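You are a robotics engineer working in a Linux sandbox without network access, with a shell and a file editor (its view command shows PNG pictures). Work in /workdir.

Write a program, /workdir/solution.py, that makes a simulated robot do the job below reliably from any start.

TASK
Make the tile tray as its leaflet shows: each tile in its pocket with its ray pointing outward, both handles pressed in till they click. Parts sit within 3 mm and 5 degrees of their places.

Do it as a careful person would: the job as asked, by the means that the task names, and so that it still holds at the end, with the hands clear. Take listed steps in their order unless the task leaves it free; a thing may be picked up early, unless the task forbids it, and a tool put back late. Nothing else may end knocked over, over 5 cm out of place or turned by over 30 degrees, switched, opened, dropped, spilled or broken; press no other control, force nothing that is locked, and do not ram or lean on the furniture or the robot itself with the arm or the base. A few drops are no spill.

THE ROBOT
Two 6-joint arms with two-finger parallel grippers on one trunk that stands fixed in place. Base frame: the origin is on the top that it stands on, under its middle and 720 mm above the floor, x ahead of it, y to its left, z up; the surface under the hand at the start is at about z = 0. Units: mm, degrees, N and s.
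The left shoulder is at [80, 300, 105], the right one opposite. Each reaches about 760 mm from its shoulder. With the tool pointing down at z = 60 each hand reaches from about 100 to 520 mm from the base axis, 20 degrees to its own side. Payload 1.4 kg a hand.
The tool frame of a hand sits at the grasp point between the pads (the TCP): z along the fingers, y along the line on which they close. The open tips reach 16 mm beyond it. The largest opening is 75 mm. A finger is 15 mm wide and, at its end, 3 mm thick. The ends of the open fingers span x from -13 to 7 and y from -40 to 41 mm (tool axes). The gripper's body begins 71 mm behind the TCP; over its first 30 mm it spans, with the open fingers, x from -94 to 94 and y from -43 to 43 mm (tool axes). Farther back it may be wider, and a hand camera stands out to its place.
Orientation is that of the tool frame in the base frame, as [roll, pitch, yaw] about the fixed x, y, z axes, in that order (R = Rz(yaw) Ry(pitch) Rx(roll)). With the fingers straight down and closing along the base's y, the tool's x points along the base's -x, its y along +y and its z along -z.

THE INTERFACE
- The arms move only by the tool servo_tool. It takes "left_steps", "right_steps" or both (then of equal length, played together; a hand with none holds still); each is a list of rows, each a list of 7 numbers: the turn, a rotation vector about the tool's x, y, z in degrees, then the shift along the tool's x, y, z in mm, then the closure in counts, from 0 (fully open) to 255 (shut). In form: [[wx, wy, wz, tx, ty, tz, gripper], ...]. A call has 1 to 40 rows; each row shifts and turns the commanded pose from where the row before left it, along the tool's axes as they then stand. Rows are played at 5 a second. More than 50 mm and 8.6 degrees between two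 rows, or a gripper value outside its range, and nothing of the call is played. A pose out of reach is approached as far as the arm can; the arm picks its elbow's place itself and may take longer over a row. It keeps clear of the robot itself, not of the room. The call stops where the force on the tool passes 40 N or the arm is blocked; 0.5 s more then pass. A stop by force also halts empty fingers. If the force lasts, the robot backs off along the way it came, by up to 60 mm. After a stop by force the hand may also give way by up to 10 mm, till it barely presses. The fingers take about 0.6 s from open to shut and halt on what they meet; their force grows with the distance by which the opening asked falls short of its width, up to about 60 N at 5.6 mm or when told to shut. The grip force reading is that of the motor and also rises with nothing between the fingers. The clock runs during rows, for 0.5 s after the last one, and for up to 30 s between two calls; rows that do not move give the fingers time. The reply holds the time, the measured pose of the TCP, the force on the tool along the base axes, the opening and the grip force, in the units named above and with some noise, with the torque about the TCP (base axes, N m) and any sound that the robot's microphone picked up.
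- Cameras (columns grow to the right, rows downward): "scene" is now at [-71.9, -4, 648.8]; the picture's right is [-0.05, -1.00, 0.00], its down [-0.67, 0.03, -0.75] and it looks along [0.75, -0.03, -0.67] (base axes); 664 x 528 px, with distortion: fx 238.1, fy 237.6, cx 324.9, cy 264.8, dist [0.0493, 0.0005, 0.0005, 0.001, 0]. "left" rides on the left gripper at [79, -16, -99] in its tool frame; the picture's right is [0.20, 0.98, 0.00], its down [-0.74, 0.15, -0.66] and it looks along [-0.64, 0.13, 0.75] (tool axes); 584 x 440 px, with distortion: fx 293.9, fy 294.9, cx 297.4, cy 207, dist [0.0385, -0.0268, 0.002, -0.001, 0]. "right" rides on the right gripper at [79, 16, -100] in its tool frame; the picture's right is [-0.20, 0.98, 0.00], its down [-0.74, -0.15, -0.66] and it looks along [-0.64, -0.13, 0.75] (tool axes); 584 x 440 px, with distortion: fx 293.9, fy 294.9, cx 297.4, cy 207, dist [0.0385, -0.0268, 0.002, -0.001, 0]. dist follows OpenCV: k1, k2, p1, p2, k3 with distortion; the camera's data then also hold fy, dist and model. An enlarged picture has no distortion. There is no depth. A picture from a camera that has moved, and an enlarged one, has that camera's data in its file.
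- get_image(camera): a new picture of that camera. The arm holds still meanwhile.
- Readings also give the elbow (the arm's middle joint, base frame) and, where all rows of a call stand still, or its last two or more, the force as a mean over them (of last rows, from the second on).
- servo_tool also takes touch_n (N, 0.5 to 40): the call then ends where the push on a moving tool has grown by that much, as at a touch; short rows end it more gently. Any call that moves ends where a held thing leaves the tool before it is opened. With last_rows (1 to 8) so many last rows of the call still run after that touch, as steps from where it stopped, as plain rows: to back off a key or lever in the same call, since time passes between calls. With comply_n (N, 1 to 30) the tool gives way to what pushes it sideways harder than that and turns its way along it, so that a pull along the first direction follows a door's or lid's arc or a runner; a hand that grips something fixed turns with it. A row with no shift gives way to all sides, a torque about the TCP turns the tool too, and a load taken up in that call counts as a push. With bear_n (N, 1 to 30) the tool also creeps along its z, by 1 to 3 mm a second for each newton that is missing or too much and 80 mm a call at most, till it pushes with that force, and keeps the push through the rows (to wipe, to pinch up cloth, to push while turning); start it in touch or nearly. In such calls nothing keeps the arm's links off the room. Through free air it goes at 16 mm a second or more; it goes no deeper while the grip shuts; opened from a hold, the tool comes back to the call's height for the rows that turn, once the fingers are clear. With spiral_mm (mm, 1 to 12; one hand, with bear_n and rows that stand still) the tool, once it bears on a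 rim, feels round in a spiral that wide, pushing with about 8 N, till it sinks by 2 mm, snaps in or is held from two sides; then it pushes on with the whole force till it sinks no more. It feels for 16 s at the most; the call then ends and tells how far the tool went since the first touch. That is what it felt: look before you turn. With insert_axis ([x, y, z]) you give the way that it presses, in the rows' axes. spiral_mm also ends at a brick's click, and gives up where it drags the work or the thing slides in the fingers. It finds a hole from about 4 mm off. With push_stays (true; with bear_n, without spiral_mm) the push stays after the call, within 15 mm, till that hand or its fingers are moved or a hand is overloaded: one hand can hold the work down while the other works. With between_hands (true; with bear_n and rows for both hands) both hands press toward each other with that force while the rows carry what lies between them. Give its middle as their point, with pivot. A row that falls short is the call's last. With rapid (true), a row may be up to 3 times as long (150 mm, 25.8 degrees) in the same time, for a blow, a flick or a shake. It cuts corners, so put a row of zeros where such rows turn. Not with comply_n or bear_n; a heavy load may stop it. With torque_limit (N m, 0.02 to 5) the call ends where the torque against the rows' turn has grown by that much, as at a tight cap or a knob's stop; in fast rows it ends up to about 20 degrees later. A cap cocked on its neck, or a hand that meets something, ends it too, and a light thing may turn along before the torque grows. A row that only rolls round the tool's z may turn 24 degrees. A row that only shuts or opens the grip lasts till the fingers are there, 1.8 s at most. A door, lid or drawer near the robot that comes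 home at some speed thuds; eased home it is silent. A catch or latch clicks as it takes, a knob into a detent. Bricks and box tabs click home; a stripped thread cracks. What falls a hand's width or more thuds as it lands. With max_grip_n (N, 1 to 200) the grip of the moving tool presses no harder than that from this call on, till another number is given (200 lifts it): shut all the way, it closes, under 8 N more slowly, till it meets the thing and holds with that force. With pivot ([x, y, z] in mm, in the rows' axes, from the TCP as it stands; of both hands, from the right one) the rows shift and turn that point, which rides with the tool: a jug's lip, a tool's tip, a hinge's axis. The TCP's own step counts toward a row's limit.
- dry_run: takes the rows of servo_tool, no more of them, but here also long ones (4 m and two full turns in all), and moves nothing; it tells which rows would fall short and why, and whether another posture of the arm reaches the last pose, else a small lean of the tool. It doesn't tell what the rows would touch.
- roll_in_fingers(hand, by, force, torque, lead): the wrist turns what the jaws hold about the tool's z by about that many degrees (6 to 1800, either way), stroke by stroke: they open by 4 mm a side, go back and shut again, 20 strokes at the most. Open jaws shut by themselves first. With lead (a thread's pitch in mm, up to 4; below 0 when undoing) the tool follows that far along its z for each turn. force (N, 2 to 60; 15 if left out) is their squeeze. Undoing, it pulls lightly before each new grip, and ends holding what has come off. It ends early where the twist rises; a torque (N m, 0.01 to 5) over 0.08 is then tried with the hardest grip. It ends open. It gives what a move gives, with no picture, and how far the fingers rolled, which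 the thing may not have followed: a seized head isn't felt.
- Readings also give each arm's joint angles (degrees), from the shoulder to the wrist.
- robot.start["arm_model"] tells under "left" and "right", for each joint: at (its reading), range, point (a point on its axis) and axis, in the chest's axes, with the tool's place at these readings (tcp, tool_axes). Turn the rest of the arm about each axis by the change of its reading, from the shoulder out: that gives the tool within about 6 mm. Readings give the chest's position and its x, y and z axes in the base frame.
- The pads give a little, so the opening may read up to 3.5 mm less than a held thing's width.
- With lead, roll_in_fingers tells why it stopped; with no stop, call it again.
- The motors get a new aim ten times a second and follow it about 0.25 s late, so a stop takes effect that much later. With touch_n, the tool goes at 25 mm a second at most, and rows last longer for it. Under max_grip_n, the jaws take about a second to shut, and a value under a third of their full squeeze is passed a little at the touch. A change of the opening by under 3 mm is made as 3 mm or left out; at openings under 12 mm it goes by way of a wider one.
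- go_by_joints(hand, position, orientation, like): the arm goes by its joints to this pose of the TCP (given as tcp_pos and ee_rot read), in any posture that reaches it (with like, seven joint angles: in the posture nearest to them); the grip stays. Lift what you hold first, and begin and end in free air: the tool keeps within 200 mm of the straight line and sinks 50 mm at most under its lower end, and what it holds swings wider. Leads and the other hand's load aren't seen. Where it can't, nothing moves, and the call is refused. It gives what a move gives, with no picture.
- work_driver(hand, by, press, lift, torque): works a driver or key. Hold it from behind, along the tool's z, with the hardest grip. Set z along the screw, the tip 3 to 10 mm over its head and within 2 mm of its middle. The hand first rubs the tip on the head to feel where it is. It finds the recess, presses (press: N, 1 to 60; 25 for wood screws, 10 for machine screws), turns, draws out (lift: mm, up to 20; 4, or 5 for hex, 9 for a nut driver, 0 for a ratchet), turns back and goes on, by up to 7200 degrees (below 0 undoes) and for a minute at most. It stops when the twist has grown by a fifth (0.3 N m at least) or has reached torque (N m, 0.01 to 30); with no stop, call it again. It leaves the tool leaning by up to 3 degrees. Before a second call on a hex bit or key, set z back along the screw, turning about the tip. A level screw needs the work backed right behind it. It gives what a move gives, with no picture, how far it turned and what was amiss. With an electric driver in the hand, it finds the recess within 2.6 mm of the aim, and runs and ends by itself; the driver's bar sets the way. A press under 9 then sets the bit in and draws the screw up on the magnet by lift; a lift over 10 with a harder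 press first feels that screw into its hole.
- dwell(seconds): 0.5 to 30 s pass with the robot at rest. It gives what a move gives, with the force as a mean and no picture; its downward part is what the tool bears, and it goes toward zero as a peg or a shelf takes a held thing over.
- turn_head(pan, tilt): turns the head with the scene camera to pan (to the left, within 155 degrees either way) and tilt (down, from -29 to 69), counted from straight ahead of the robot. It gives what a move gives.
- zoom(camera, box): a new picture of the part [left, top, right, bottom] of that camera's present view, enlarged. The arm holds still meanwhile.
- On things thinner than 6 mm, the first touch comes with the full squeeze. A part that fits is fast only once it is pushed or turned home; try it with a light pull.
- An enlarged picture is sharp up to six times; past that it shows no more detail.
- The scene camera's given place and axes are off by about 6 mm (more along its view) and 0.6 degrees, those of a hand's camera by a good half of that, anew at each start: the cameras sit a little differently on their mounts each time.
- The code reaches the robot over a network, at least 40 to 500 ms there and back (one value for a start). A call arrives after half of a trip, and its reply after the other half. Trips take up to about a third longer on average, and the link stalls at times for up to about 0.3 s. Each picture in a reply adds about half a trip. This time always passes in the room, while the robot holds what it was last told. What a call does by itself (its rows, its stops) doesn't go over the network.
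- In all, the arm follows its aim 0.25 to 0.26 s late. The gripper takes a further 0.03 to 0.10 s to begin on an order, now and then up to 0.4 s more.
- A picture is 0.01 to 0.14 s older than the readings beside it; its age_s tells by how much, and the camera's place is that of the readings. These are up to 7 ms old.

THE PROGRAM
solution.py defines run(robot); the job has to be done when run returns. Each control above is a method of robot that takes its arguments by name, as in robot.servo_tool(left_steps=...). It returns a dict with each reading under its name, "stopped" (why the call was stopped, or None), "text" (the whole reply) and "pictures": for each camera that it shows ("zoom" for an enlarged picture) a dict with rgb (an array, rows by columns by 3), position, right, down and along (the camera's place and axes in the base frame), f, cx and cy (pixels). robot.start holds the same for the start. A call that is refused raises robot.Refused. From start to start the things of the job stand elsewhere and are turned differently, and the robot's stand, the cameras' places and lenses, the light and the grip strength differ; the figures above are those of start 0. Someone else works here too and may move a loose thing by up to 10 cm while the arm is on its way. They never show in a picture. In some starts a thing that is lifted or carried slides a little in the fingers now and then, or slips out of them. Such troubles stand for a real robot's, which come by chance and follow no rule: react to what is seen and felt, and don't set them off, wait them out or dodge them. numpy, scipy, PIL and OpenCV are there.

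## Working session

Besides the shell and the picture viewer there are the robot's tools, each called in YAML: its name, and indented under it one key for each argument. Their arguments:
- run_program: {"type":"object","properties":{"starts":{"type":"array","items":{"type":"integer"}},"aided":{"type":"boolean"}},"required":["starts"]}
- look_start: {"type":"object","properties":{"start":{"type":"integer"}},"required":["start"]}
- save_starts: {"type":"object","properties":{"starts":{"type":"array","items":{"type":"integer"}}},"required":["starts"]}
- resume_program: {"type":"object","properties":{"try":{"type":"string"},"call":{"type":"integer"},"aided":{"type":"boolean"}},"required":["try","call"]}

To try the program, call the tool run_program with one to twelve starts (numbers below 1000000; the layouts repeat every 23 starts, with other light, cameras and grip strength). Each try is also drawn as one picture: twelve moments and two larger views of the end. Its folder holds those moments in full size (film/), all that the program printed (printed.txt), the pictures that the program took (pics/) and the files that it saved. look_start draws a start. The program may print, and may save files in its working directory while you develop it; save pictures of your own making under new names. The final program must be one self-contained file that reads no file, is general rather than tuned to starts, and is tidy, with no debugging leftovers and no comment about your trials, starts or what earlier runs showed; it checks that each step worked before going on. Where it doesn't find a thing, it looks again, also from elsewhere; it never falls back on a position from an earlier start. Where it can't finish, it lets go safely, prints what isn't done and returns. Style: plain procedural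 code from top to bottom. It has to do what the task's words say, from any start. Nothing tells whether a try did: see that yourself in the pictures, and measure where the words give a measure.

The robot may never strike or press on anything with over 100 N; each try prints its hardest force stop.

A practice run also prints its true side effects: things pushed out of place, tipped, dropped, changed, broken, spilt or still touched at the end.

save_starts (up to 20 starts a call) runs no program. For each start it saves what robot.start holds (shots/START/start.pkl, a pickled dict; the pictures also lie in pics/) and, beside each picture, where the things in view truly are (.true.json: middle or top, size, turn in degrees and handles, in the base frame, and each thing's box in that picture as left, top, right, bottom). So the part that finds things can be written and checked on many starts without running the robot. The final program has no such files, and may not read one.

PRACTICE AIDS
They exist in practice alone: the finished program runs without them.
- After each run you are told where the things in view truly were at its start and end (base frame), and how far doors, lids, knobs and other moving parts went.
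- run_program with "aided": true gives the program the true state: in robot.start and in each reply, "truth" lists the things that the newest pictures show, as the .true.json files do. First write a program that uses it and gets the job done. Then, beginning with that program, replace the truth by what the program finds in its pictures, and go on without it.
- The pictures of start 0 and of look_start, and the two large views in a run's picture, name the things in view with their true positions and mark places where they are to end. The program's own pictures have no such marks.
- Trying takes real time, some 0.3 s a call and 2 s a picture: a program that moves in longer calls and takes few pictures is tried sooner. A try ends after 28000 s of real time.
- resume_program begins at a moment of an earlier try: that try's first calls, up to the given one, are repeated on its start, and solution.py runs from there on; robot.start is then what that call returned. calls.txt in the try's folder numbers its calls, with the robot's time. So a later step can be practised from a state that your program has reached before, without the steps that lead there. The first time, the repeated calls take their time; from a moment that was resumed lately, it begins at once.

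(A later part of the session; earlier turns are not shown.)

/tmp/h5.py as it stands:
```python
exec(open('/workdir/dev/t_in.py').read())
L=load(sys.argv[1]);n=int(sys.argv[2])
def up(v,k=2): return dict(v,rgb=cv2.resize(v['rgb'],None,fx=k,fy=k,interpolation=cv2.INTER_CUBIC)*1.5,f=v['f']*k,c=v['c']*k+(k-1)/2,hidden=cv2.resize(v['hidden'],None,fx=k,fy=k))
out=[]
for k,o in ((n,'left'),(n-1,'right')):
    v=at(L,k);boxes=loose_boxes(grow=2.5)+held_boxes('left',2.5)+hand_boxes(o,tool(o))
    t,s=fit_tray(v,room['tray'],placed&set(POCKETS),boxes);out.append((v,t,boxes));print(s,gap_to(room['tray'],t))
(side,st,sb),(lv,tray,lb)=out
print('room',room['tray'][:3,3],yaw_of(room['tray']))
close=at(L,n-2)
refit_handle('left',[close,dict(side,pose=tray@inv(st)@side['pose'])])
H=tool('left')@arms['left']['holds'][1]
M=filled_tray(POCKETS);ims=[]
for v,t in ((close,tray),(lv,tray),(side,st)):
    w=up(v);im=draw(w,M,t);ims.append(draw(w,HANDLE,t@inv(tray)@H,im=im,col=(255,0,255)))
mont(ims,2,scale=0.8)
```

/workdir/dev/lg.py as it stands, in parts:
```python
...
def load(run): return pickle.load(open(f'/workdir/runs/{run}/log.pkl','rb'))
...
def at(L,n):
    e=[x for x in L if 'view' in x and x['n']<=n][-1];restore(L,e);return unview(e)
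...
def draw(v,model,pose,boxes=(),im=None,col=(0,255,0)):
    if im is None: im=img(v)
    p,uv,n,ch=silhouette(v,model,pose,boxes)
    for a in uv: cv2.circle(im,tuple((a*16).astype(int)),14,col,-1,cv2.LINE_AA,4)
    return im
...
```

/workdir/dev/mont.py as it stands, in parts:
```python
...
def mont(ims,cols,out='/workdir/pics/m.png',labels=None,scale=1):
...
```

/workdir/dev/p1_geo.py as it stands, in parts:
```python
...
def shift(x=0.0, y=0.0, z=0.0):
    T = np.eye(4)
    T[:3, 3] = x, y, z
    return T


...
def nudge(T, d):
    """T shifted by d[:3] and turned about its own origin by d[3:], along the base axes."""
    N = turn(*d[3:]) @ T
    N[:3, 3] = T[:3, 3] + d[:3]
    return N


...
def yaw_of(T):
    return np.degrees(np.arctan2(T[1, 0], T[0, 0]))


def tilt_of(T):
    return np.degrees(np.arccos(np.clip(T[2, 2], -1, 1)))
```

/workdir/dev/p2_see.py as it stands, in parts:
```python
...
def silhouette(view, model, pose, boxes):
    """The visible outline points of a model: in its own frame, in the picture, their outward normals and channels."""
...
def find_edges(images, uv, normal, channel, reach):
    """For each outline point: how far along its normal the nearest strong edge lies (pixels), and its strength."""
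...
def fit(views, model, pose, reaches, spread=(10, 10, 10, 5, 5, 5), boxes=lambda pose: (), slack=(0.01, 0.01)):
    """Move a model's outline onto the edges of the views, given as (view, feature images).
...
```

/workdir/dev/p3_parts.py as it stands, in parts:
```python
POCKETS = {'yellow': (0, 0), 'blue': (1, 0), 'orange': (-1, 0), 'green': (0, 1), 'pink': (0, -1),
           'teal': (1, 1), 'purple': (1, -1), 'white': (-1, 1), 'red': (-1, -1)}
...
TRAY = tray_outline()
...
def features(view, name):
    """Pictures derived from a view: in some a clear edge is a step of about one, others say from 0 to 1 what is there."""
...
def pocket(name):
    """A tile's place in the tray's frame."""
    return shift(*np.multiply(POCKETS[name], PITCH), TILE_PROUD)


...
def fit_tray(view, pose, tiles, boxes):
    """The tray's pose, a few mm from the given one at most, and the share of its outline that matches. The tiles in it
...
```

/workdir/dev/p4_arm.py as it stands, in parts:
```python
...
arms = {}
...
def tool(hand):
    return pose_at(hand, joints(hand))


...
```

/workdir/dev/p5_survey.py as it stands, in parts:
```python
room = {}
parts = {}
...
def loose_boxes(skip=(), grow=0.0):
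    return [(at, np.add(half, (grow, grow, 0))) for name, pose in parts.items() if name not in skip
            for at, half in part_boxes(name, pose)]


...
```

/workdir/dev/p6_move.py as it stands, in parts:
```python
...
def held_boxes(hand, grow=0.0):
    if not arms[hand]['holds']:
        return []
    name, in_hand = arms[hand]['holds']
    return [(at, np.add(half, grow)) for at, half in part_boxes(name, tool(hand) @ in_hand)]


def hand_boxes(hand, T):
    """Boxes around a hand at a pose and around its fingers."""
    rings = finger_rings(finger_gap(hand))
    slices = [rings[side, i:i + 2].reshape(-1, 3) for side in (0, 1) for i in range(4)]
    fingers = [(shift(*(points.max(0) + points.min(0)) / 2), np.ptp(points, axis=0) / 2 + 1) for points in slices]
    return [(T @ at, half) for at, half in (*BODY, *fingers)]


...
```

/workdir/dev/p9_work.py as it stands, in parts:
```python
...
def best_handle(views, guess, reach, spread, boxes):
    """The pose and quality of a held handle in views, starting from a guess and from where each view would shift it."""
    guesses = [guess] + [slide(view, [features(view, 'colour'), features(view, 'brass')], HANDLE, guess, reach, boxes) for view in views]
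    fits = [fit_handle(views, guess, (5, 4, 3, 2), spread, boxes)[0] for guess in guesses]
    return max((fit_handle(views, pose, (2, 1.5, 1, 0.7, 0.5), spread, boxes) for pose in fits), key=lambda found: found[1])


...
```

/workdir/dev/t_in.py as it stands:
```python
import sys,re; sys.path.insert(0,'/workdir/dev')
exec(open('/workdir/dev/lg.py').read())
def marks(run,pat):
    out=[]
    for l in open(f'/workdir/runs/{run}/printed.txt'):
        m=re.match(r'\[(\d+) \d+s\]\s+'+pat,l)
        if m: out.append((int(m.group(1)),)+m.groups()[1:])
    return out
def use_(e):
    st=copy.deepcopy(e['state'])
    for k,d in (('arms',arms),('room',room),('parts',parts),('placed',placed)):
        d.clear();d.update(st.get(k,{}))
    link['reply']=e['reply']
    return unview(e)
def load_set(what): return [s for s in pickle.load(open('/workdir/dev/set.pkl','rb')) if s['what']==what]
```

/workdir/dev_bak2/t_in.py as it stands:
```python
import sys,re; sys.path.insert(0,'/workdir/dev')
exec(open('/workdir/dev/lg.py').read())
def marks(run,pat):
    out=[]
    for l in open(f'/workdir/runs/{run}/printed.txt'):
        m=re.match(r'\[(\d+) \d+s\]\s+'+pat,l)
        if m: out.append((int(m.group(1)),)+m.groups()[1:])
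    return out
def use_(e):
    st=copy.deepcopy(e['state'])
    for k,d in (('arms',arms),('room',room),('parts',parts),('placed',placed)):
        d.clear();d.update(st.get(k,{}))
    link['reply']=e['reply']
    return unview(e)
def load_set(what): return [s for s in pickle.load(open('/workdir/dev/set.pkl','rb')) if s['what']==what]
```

```bash
cd /workdir; grep -v "^ *$" runs/021_start29/printed.txt | sed -n '/^\[727 /,/^\[935 /p' | grep -v best_handle | sed 's/(\[261.0, 199.0, 36.0\], -90.0, 0)//' | cut -c1-230 | head -60
```

```text
[727 1132s] EXPERIMENT drop second handle
[727 1132s] UNLOAD left second handle 29.9
[731 1138s]   examine left second handle [ 0.6 -0.2 -1.   0.3  0.3]
[731 1138s] plan second handle [266.3 350.7  64. ] yaw 39 tilt 1 ('left', 'fit', 0.0, 40, array([-6.5,  0. , 10.5]), 1)
[734 1141s]   examine left second handle [ 2.9 -0.6 -3.4 -0.3  5.3]
[737 1146s]   grip True 11.2 [-1.9 -0.1 -0.7  0.2  0.2 -0.4]
[743 1155s]   measure [ 1.5 -0.7 -2.1  0.2  0.1  0. ] slid [-2.8  0.5  0.1  0.6  2.7 -0.5] at [ 1.6 98.4 40.2 -0.7  2.2  0.7] true [([262.0, 393.0, 66.0], -90.0, 2), ([261.0, 198.0, 36.0], -90.0, 0)] [261.0, 296.0, 17.0]
[752 1168s]   measure [ 1.7 -1.6 -1.5  0.3  0.  -0.1] slid [ 2.5  0.3 -0.7  0.9  0.1 -0.5] at [-3.2 99.3 23.5 -1.   0.   0.6] true [([258.0, 394.0, 49.0], -90.0, 0), ([261.0, 198.0, 36.0], -90.0, 0)] [261.0, 296.0, 17.0]
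[757 1173s]   measure [ 1.7 -1.7 -2.   0.3 -0.  -0.1] slid [-0.2 -0.   0.5  0.1 -0.1  0.3] at [ 0.1 98.2 24.3 -0.2 -0.1 -0.1] true [([262.0, 393.0, 50.0], -91.0, 1), ([261.0, 198.0, 36.0], -90.0, 0)] [261.0, 296.0, 17.0]
[757 1173s]   line_up True
[762 1177s]   measure [ 1.8 -1.2 -1.5  0.3 -0.  -0. ] slid [-0.3  0.3 -0.3  0.2 -0.  -0.2] at [-1.  97.3 27.3 -0.3  0.5  0. ] true [([261.0, 392.0, 53.0], -91.0, 1), ([261.0, 198.0, 36.0], -90.0, 0)] [261.0, 296.0, 17.0]
[767 1182s]   measure [ 1.9 -1.8 -1.7  0.2 -0.  -0.1] slid [ 0.  -0.4  0.2  0.3  0.2 -0.3] at [-0.  98.1 23.1 -0.1  0.5  0.1] true [([261.0, 392.0, 49.0], -91.0, 2), ([261.0, 198.0, 36.0], -90.0, 0)] [261.0, 296.0, 17.0]
[767 1182s]   line_up True
[772 1186s]   measure [ 1.7 -1.7 -1.7  0.3 -0.  -0.1] slid [-0.   0.3  0.3  0.6  0.  -0.1] at [-1.1 97.8 27.5 -0.6  0.2 -0.2] true [([260.0, 392.0, 53.0], -91.0, 2), ([261.0, 198.0, 36.0], -90.0, 0)] [261.0, 296.0, 17.0]
[776 1189s]   measure [ 1.2 -1.2 -1.   0.4  0.1 -0.1] slid [ 0.9  0.2 -1.1  0.3  0.2 -0.3] at [-0.7 98.  22.4 -0.4  0.1  0.4] true [([261.0, 393.0, 48.0], -91.0, 2), ([261.0, 198.0, 36.0], -90.0, 0)] [261.0, 296.0, 17.0]
[782 1196s]   measure [ 1.8 -1.6 -1.7  0.3 -0.  -0.2] slid [-0.9 -0.3  1.   0.6  0.  -0. ] at [ 0.6 97.6 23.8 -0.4  0.1 -0.1] true [([262.0, 392.0, 50.0], -91.0, 3), ([261.0, 198.0, 36.0], -90.0, 0)] [261.0, 296.0, 17.0]
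[790 1208s]   measure [ 1.3 -1.  -1.2  0.3  0.1 -0.1] slid [ 0.7  0.8 -0.6  0.7  0.2 -0.5] at [-0.  97.7 23.3 -0.7  0.   0.5] true [([262.0, 393.0, 49.0], -91.0, 3), ([261.0, 198.0, 36.0], -90.0, 0)] [261.0, 296.0, 17.0]
[790 1208s]   line_up True
[795 1212s]   measure [ 2.1 -1.2 -1.7  0.2 -0.1 -0. ] slid [-0.9 -0.6  1.2  0.7 -0.2  0.4] at [-1.1 96.9 26.8 -0.6  0.2 -0.4] true [([260.0, 392.0, 53.0], -92.0, 4), ([261.0, 198.0, 36.0], -90.0, 0)] [261.0, 296.0, 17.0]
[804 1225s]   measure [ 1.2 -1.2 -1.2  0.3  0.1 -0.1] slid [ 1.   0.1 -1.1 -0.1  0.4 -0.4] at [-0.1 97.7 22.5 -0.3  0.   0.4] true [([261.0, 393.0, 48.0], -91.0, 4), ([261.0, 198.0, 36.0], -90.0, 0)] [261.0, 296.0, 17.0]
[804 1225s]   line_up True
[817 1243s] PRESS False [-0.4 -0.3 -1.2  1.5 -1.1  1. ] [-0.3, -4.0, 37.5] [([261.0, 393.0, 37.0], -90.0, 6), ]
[821 1244s]   measure [ 2.  -0.5 -1.4  0.2 -0.   0. ] slid [-1.3  0.1  0.7  0.2  1.7  0.6] at [ 0.5 97.3 29.4  0.3  1.5 -0.5] true [([262.0, 392.0, 55.0], -92.0, 5), ] [261.0, 297.0, 17.0]
[826 1249s]   measure [ 1.3 -0.8 -0.9  0.4  0.1 -0.1] slid [ 1.3  0.1 -1.2 -0.3  0.1 -0.4] at [-1.3 98.6 22.8  0.1 -0.   0.5] true [([260.0, 394.0, 49.0], -91.0, 5), ] [261.0, 297.0, 17.0]
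[830 1253s]   measure [ 1.4 -0.8 -1.   0.4  0.1 -0.1] slid [-0.2  0.1  0.1 -0.2  0.1 -0.1] at [ 0.3 98.5 22.5  0.1  0.2  0.1] true [([262.0, 394.0, 48.0], -91.0, 5), ] [261.0, 297.0, 17.0]
[830 1253s]   line_up True
[835 1257s]   measure [ 1.4 -1.  -1.   0.4  0.1 -0.1] slid [0.3 0.1 0.2 0.  0.  0. ] at [-0.9 97.5 27.1 -0.2  0.4 -0.2] true [([261.0, 393.0, 53.0], -92.0, 4), ] [261.0, 297.0, 17.0]
[841 1264s]   measure [ 1.3 -0.8 -1.   0.4  0.1 -0.1] slid [-0.  -0.1 -0.1 -0.  -0.   0.2] at [-0.1 97.6 23.1  0.1  0.  -0.4] true [([262.0, 393.0, 49.0], -92.0, 5), ] [261.0, 297.0, 17.0]
[841 1264s]   line_up True
[846 1268s]   measure [ 2.3 -0.8 -1.7  0.2 -0.1 -0.1] slid [-1.4 -0.3  1.6  0.2 -0.2  0.2] at [-0.2 98.3 27.8  0.   0.2 -0.1] true [([261.0, 393.0, 54.0], -91.0, 5), ] [261.0, 297.0, 17.0]
[850 1271s]   measure [ 1.3 -1.  -1.1  0.4  0.1 -0.1] slid [ 1.3 -0.1 -1.7  0.   0.2 -0.3] at [-0.3 98.1 23.3  0.  -0.   0.1] true [([261.0, 393.0, 49.0], -91.0, 5), ] [261.0, 297.0, 17.0]
[850 1271s]   line_up True
[852 1275s] UNLOAD left second handle 11.2
[857 1289s]   let go; lag [-1.2  0.8  0.7 -0.2  0.4 -0.2]
[863 1298s]   examine left second handle [ 0.3 -1.9  3.   0.1  1.2]
[863 1298s] plan second handle [218.5  42.1   6.2] yaw 179 tilt 91 ('right', 'hand over', 0.3, 40, array([ 16.5, -12.5,   0. ]), 1)
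[867 1307s]   examine right second handle [-2.3 -2.9  0.1  0.8 -1.6]
[870 1312s]   grip True 12.2 [-0.2 -0.8 -0.8 -0.1 -0.1 -0.3]
[877 1322s]   offer [ 3.7 -6.1  5.1 -0.7  0.   0.3]
[883 1333s]   grip True 11.2 [ 0.1  1.2 -0.3 -0.1  0.3 -0.1]
[885 1337s]   hand_over True
[891 1350s]   measure [-0.3  1.1 -0.3  0.2  0.1 -0.1] slid [ 1.7  1.  -2.1 -0.1  1.  -1. ] at [  3.6 100.8  41.3   0.9   0.4   1.3] true [([264.0, 396.0, 66.0], -90.0, 0), ] [261.0, 297.0, 17.0]
[900 1363s]   measure [ 1.8 -1.5 -1.9  0.3 -0.1 -0.2] slid [-0.3 -0.4  2.2  0.7 -0.3  0.4] at [-2.2 99.9 22.3 -0.8 -0.2 -0.1] true [([259.0, 394.0, 48.0], -91.0, 1), ] [261.0, 297.0, 17.0]
[904 1366s]   measure [ 1.7 -1.7 -1.7  0.3 -0.  -0.2] slid [ 0.5 -0.1 -0.4  0.2  0.   0. ] at [ 0.2 97.8 22.9 -0.5 -0.  -0. ] true [([262.0, 392.0, 49.0], -90.0, 1), ] [261.0, 297.0, 17.0]
[904 1366s]   line_up True
[909 1370s]   measure [ 1.7 -1.9 -1.9  0.2 -0.1 -0.2] slid [-0.7  0.   0.5  0.2 -0.1  0.1] at [-0.5 97.6 27.4  0.1  0.3 -0.3] true [([261.0, 392.0, 53.0], -91.0, 0), ] [261.0, 297.0, 17.0]
[913 1373s]   measure [ 1.8 -1.4 -1.8  0.2 -0.1 -0.2] slid [ 0.6  0.2 -0.2  0.1  0.  -0.2] at [-1.1 97.2 23.4 -0.   0.   0.1] true [([261.0, 392.0, 49.0], -90.0, 0), ] [261.0, 297.0, 17.0]
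[920 1382s]   measure [ 1.7 -1.5 -1.6  0.3 -0.  -0.2] slid [-0.1 -0.1 -0.1 -0.1  0.2  0. ] at [ 0.1 97.8 22.8 -0.1 -0.  -0.1] true [([262.0, 392.0, 48.0], -91.0, 0), ] [261.0, 297.0, 17.0]
[920 1382s]   line_up True
[925 1386s]   measure [ 1.7 -1.  -1.5  0.2 -0.  -0. ] slid [-0.2  0.3 -0.2 -0.  -0.2  0.1] at [ 0.6 97.8 26.8 -0.2  0.2 -0.2] true [([262.0, 392.0, 52.0], -91.0, 0), ] [261.0, 297.0, 17.0]
[929 1390s]   measure [ 1.7 -1.5 -1.9  0.3 -0.  -0.2] slid [ 0.2 -0.3  0.3  0.1 -0.  -0.1] at [-0.4 98.3 22.4 -0.1  0.1  0.5] true [([261.0, 393.0, 48.0], -90.0, 0), ] [261.0, 297.0, 17.0]
[929 1390s]   line_up True
[934 1397s] TEXT heard: snap
[935 1398s] PRESS True [-0.4  1.9 -1.3  0.7  0.2 -0.4] [1.3, 0.7, 14.6] [([261.0, 395.0, 36.0], -91.0, 1), ]
```

```bash
cd /workdir; python3 /tmp/h5.py 021_start29 804
```

```text
0.918918918918919 [-0.35 -3.61  2.94  0.1   0.16  0.03]
0.8048780487804879 [ 1.16 -1.25 -1.19  0.36  0.08 -0.07]
room [260. 302.  24.] 0.20378334687161426
```

View /workdir/pics/m.png

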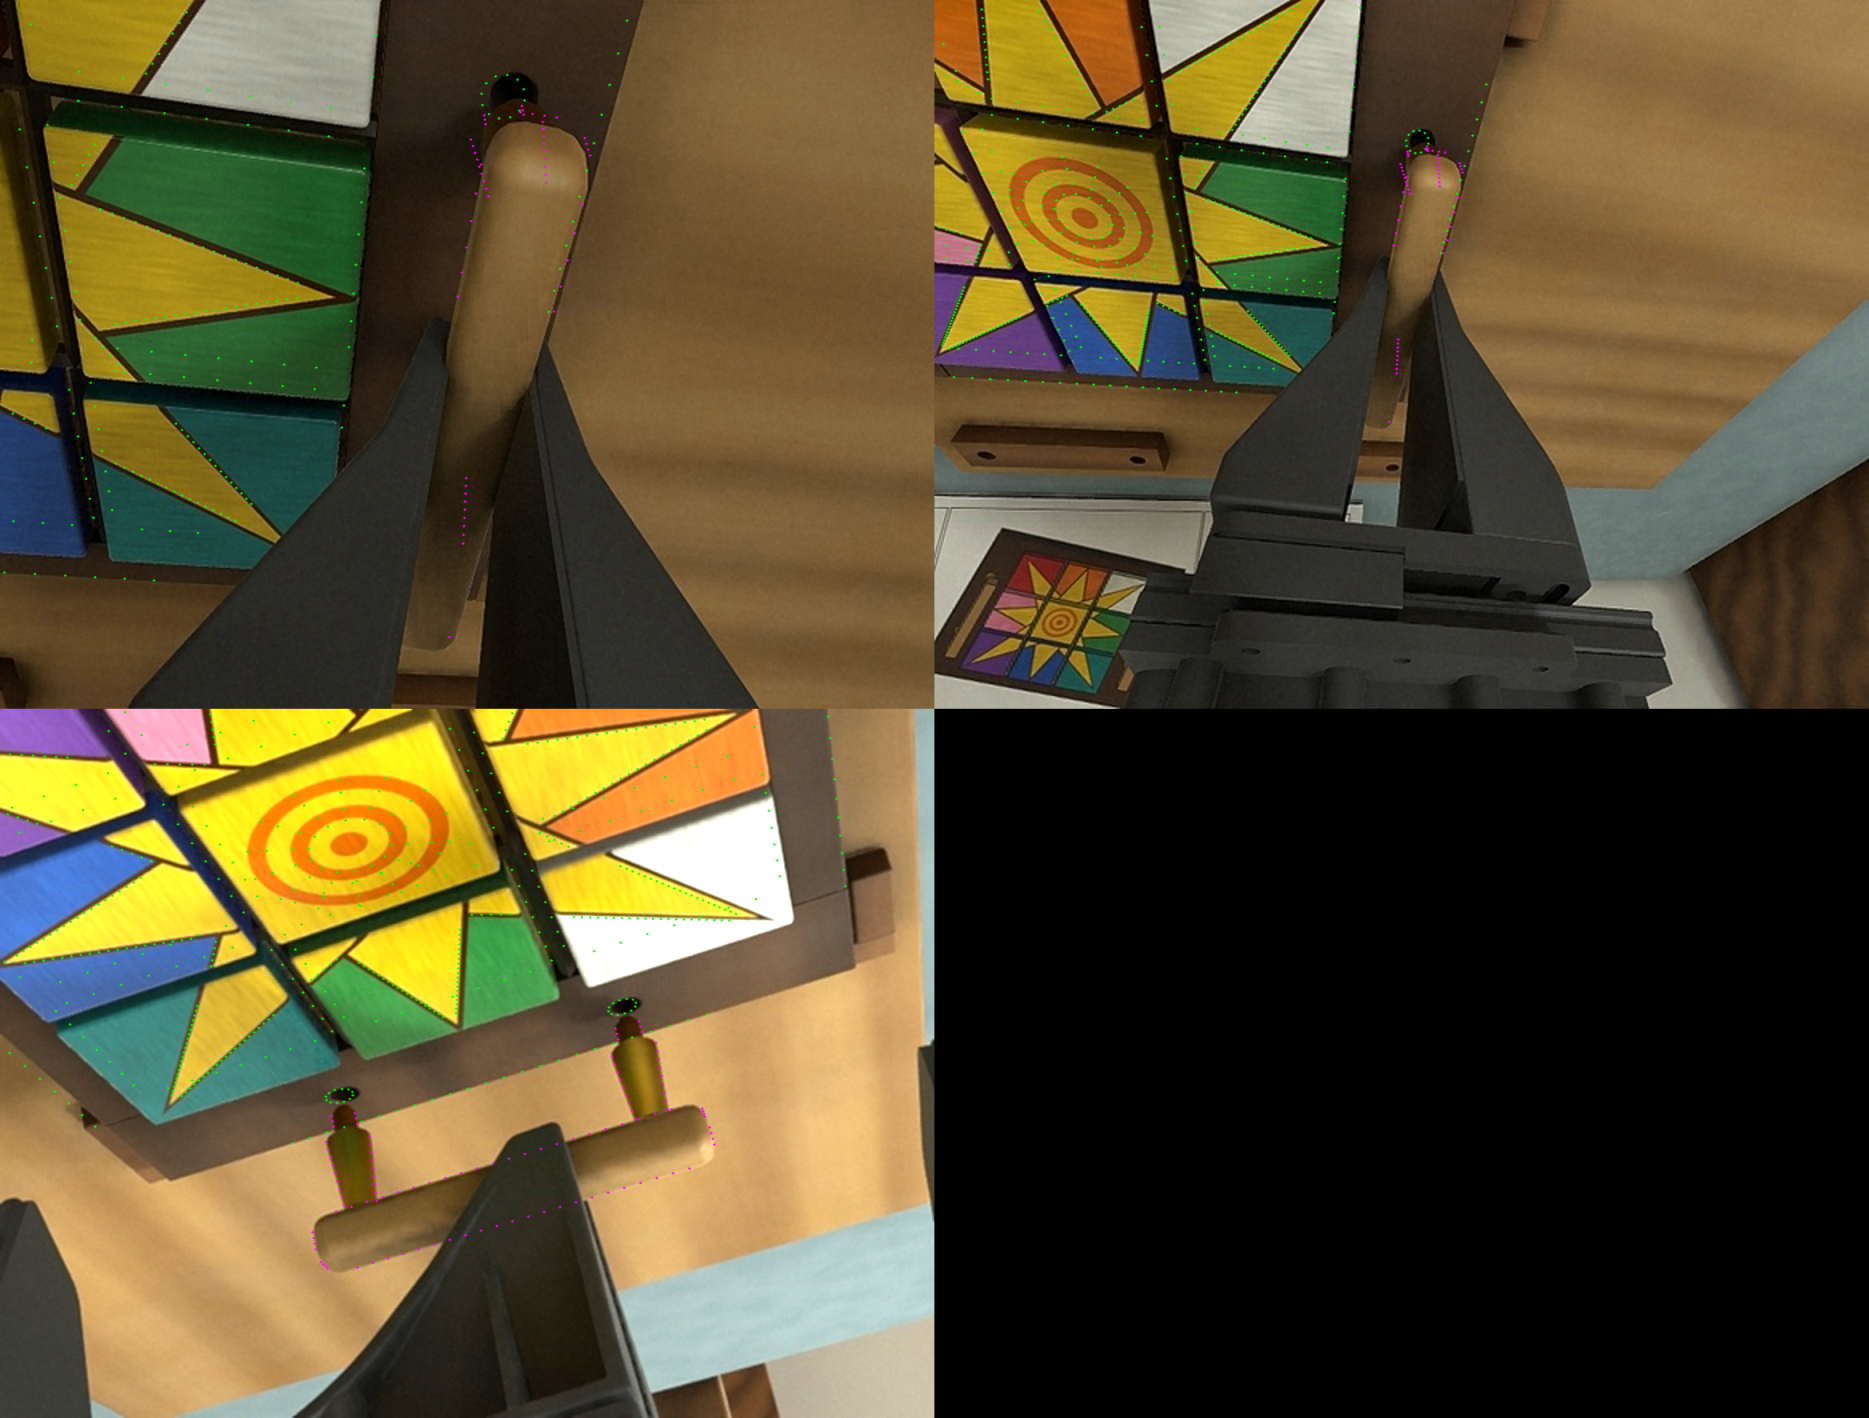

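```bash
cd /workdir; cat > /tmp/h8.py <<'E'
exec(open('/workdir/dev/t_in.py').read())
L=load('021_start29');v=at(L,803);o='right'
def up(v,k=2): return dict(v,rgb=cv2.resize(v['rgb'],None,fx=k,fy=k,interpolation=cv2.INTER_CUBIC)*1.5,f=v['f']*k,c=v['c']*k+(k-1)/2,hidden=cv2.resize(v['hidden'],None,fx=k,fy=k))
boxes=loose_boxes(grow=2.5)+held_boxes('left',2.5)+hand_boxes(o,tool(o))
hid=lambda at:[(at @ inv(room['tray']) @ box, half) for box, half in boxes]
t,s=fit_tray(v,room['tray'],placed&set(POCKETS),boxes)
p,uv,n,ch=silhouette(v,TRAY,t,hid(t))
m,st=find_edges([features(v,'dark')],uv,n,ch,6)
print(np.c_[p,m,st].round(1)[::1])
mont([draw(up(v),TRAY,t,hid(t))],1)
E
python3 /tmp/h8.py
```

```text
[[ 91.  -76.7   0.    0.    1.1]
 [ 91.  -70.    0.   -0.2   1. ]
 [ 91.  -63.3   0.   -0.1   1.6]
 [ 91.  -56.7   0.    0.    1.6]
 [ 91.  -50.    0.   -0.1   1.7]
 [ 91.  -43.3   0.    0.1   1.6]
 [ 91.  -36.7   0.   -0.1   1.6]
 [ 91.  -30.    0.    0.1   2. ]
 [ 91.  -23.3   0.    0.    1.9]
 [ 91.  -16.7   0.   -0.1   1.7]
 [ 91.  -10.    0.    0.    2. ]
 [ 91.   -3.3   0.   -0.    1.5]
 [ 91.    3.3   0.    0.1   1.8]
 [ 91.   10.    0.   -0.    1.6]
 [ 91.   16.7   0.    0.1   1.3]
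 [ 91.   23.3   0.    0.1   1.4]
 [ 91.   30.    0.    0.1   1.6]
 [ 91.   36.7   0.   -0.    1.5]
 [-35.6 114.    0.    2.9   2.2]
 [-40.4 114.    0.    2.9   2. ]
 [-45.1 114.    0.    3.    1.6]
 [-49.9 114.    0.    3.3   1.4]
 [-54.6 114.    0.    3.3   1.3]]
```

View /workdir/pics/m.png

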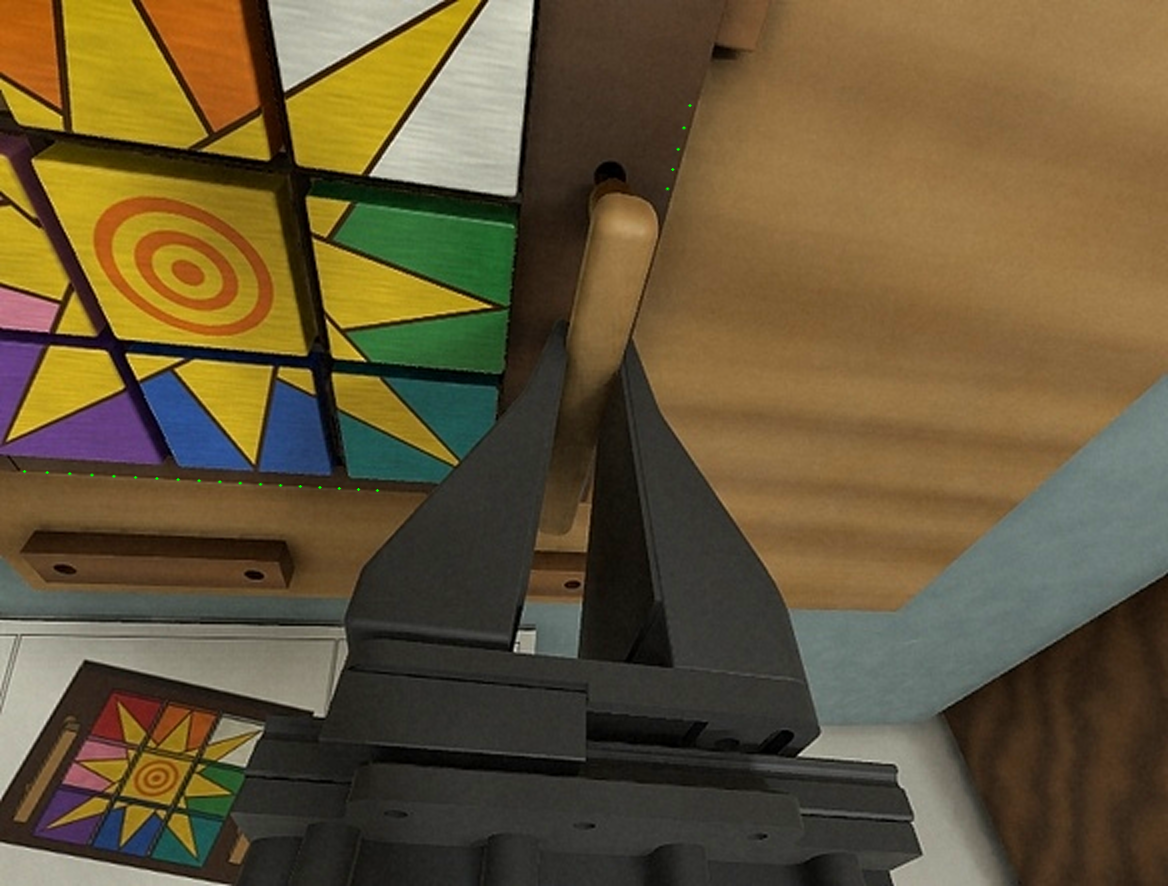

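```bash
cd /workdir; cat > /tmp/h9.py <<'E'
exec(open('/workdir/dev/t_in.py').read())
S=pickle.load(open('/workdir/dev/hset.pkl','rb'));TR={**pickle.load(open('/tmp/ht0.pkl','rb')),**pickle.load(open('/tmp/ht1.pkl','rb'))}
def squared(in_hand):
    axis = in_hand[:3, abs(in_hand[1, :3]).argmax()]
    return nudge(in_hand, np.r_[0, -in_hand[1, 3], 0, np.degrees(np.cross(axis * np.sign(axis[1]), (0, 1, 0)))])
W=(4,3,2,1.5,1,.7)
V={'base':None,'wide':(W,2,.4,2.5),'wide1':(W,2,.4,1),'wide.2':(W,2,.2,1),'wide.7':(W,2,.7,1),'wide0':(W,2,.3,0)}
for k in sys.argv[1].split(','):
    R=[];runs=[]
    for i in sorted(TR)[::2]:
        s=S[i];(st,_),(tray,_)=TR[i]
        if V[k]:
            reaches,t2,r2,grow=V[k];res=[]
            for w,o,p in (('side','left',st),('left','right',tray)):
                v=use_(s[w]);arms['left']['holds']=arms['left']['holds'][0],squared(arms['left']['holds'][1])
                for name in placed&set(POCKETS): parts[name]=room['tray']@pocket(name)
                boxes=loose_boxes(grow=2.5);hb=held_boxes('left',grow if w=='left' else 2.5)+hand_boxes(o,tool(o))
                hid=lambda at:[(at@inv(room['tray'])@b,h) for b,h in boxes]+hb
                res.append(fit([(v,[features(v,'dark')])],TRAY,p,reaches,(t2,)*3+(r2,)*3,hid)[0] if w=='left' else p)
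            st,tray=res
        side=use_(s['side']);close=use_(s['close'])
        views=[dict(v,pose=inv(tool('left'))@v['pose']) for v in (close,dict(side,pose=tray@inv(st)@side['pose']))]
        seen,q=best_handle(views,squared(arms['left']['holds'][1]),12,(5,.5,5,.4,6,.4),hand_boxes('left',np.eye(4)))
        est=inv(tray)@tool('left')@seen@shift(z=-15)
        now=s['side']['now'];T=[t for t in now if t['name']=='tray frame'][0]
        c=est[:3,3]+np.r_[T['centre'][:2],24]
        h=min([t for t in now if t['name']=='tray handle'],key=lambda t:norm(c-t['centre']))
        R.append([q,*(c-h['centre']),(yaw_of(est)-h['yaw']+T['yaw']+90)%180-90,tilt_of(est)-h['tilt']]);runs.append(s['run'])
    A=np.array(R);runs=np.array(runs)
    print(k,len(A),'q',np.percentile(A[:,0],[0,5,50]),'mean',A[:,1:].mean(0),'sd',A[:,1:].std(0),'p90',np.percentile(abs(A[:,1:]),90,0))
    print('   per run y  ',np.array([A[runs==r,2].mean() for r in sorted(set(runs))]))
    print('   per run yaw',np.array([A[runs==r,4].mean() for r in sorted(set(runs))]))
E
export OMP_NUM_THREADS=1; python3 /tmp/h9.py base,wide,wide1 > /tmp/a.txt & python3 /tmp/h9.py wide.2,wide.7,wide0 > /tmp/b.txt; wait; cat /tmp/a.txt /tmp/b.txt
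```

```text
base 111 q [1.47 1.58 1.7 ] mean [ 0.05  0.22 -0.26 -0.12  0.1 ] sd [0.6  0.99 0.62 0.41 0.49] p90 [0.93 1.62 1.16 0.72 0.85]
   per run y   [ 0.21 -1.02 -0.33 -0.11  0.35 -0.36  0.36 -0.47 -0.3   0.05  1.65  0.7  -0.43]
   per run yaw [-0.63  0.36 -0.19 -0.03 -0.08  0.01 -0.63 -0.06 -0.13 -0.28  0.14 -0.31 -0.15]
wide 111 q [1.47 1.59 1.7 ] mean [ 0.04  0.05 -0.17 -0.03  0.1 ] sd [0.62 0.62 0.45 0.44 0.51] p90 [0.95 1.06 0.87 0.74 0.83]
   per run y   [ 0.21 -0.65 -0.38 -0.11  0.37  0.45  0.55 -0.38 -0.38  0.02  0.45  0.71 -0.43]
   per run yaw [-0.6   0.33  0.04  0.01 -0.05 -0.09 -0.65 -0.05 -0.05 -0.23  0.44 -0.29 -0.13]
wide1 111 q [1.47 1.59 1.7 ] mean [ 0.04  0.07 -0.18 -0.04  0.09] sd [0.62 0.6  0.43 0.45 0.5 ] p90 [0.95 1.01 0.83 0.81 0.83]
   per run y   [ 0.21 -0.61  0.01 -0.11  0.38  0.44  0.53 -0.4  -0.38  0.01  0.44  0.69 -0.39]
   per run yaw [-0.6   0.36 -0.    0.02 -0.06 -0.14 -0.69 -0.1  -0.06 -0.24  0.42 -0.28 -0.1 ]
wide.2 111 q [1.47 1.58 1.69] mean [ 0.04  0.06 -0.17 -0.06  0.1 ] sd [0.62 0.58 0.42 0.46 0.5 ] p90 [0.97 1.01 0.84 0.84 0.83]
   per run y   [ 0.22 -0.65  0.03 -0.11  0.36  0.43  0.56 -0.39 -0.36 -0.03  0.42  0.69 -0.41]
   per run yaw [-0.6   0.36  0.05 -0.01 -0.07 -0.14 -0.69 -0.08 -0.14 -0.29  0.43 -0.27 -0.15]
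wide.7 111 q [1.49 1.59 1.71] mean [ 0.04  0.07 -0.18 -0.02  0.1 ] sd [0.61 0.61 0.43 0.42 0.49] p90 [0.93 1.02 0.82 0.79 0.76]
   per run y   [ 0.25 -0.59  0.02 -0.11  0.38  0.44  0.67 -0.4  -0.43  0.02  0.46  0.69 -0.41]
   per run yaw [-0.53  0.36 -0.    0.03 -0.07 -0.15 -0.52 -0.09 -0.04 -0.22  0.41 -0.28 -0.09]
wide0 111 q [1.49 1.59 1.7 ] mean [ 0.04  0.09 -0.2  -0.06  0.1 ] sd [0.62 0.58 0.42 0.44 0.51] p90 [0.96 1.01 0.84 0.8  0.83]
   per run y   [ 0.22 -0.64  0.1  -0.12  0.4   0.44  0.7  -0.38 -0.28  0.01  0.44  0.72 -0.42]
   per run yaw [-0.59  0.37 -0.13 -0.01 -0.05 -0.16 -0.52 -0.07 -0.14 -0.24  0.42 -0.26 -0.18]
```

```bash
cd /workdir; cat > /tmp/mv.py <<'E'
# list jumps of things in the truth, with the nearest hand distance at the time
import pickle,sys,numpy as np
for run in sys.argv[1:]:
    L=pickle.load(open(f'/workdir/runs/{run}/log.pkl','rb'));last={};poses=[];out=[]
    for x in L:
        if 'reply' not in x: continue
        r=x['reply']
        if 'left_tcp_pos' in r: poses.append((x['n'],r['left_tcp_pos'],r['right_tcp_pos']))
        for t in r.get('truth') or []:
            if 'handle' in t['name']: continue
            c=np.array(t['centre'])
            if t['name'] in last:
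                n0,c0=last[t['name']]
                if np.linalg.norm(c-c0)>6:
                    d=min([np.linalg.norm(np.array(p)-c0) for n,a,b in poses if n>=n0-1 for p in (a,b)])
                    if d>28 and (c0[2]<30) or 'tile' not in t['name'][-4:]: out.append(f"{t['name']} {n0}->{x['n']} {c0} {(c-c0)} hand {d:.0f}")
            last[t['name']]=x['n'],c
    print(run,*out[:6],sep='\n   ')
E
python3 /tmp/mv.py 018_start{0,1,2,3,4,5} 019_start{4,5,6,7,8,9,10,11} 021_start{23,29,31,33}
```

```text
018_start0
   green tile 181->182 [224. -39.   5.] [ 0.  0. 37.] hand 29
   pink tile 232->233 [223. -41.   5.] [-1.  2. 39.] hand 31
018_start1
   red tile 66->67 [344. 319.  15.] [29. 46.  0.] hand 194
   pink tile 343->344 [ 239. -184.    5.] [ 0.  1. 51.] hand 28
018_start2
018_start3
018_start4
   yellow tile 481->482 [516. 513.  13.] [  0. -50.  -2.] hand 298
   white tile 481->482 [365. 445.  15.] [-37. -34.   0.] hand 196
   red tile 481->482 [276. 430.  15.] [-38. -12.   0.] hand 207
   tray frame 481->482 [309. 247.  17.] [-83. -15.   0.] hand 70
   tile work board 481->482 [355. 345.  11.] [-61. -29.   0.] hand 100
   teal tile 505->506 [223. 584.  11.] [-6. 34.  0.] hand 383
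018_start5
   yellow tile 40->41 [464. 422.  15.] [-51.   1.   0.] hand 67
019_start4
019_start5
019_start6
019_start7
019_start8
019_start9
019_start10
019_start11
021_start23
   green tile 277->278 [221. -41.   5.] [ 0.  0. 39.] hand 29
   pink tile 334->335 [218. -38.   5.] [-2.  1. 39.] hand 30
   red tile 676->677 [258.  89.  27.] [-6.  5.  0.] hand 37
   red tile 697->698 [222. -40.  21.] [  1.   0. -15.] hand 33
   teal tile 1264->1265 [364. 199.  24.] [  8. -17.   0.] hand 298
   blue tile 1264->1265 [365. 145.  24.] [ 10. -16.   0.] hand 256
021_start29
021_start31
021_start33
```

```bash
cd /workdir; ls; ls dev; wc -l dev/p*.py; cat dev/build.sh
```

```text
__pycache__
dev
dev_bak1
dev_bak2
pics
runs
shots
solution.py
start0
build.sh
data.py
dbg.py
dbg2.py
e1.py
e2.py
e3.py
e4.py
e5.py
e6.py
heads.pkl
hset.pkl
kin0.py
lg.py
lib0.py
lib1.py
mkheads.py
mkset.py
mont.py
p1_geo.py
p2_see.py
p3_parts.py
p4_arm.py
p5_survey.py
p6_move.py
p7_find.py
p8_grasp.py
p9_work.py
set.pkl
set018.pkl
t_cal.py
t_fing.py
t_geo.py
t_h0.py
t_heads.py
t_hid.py
t_ho.py
t_in.py
t_plan.py
t_sur.py
t_t2.py
t_tile.py
t_tile0.py
t_tray.py
t_y.py
tc.py
views.pkl
vis0.py
x1.py
x2.py
x3.py
x4.py
x5.py
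x6.py
   46 dev/p1_geo.py
  131 dev/p2_see.py
  375 dev/p3_parts.py
  216 dev/p4_arm.py
   94 dev/p5_survey.py
  201 dev/p6_move.py
  145 dev/p7_find.py
  144 dev/p8_grasp.py
  365 dev/p9_work.py
 1717 total
#!/bin/bash
# build.sh [extra files...]  -> solution.py
cd /workdir/dev
cat p1_geo.py p2_see.py p3_parts.py p4_arm.py p5_survey.py p6_move.py $(ls p7_*.py p8_*.py p9_*.py 2>/dev/null) "$@" > /workdir/solution.py
python3 -m py_compile /workdir/solution.py && wc -l /workdir/solution.py
```

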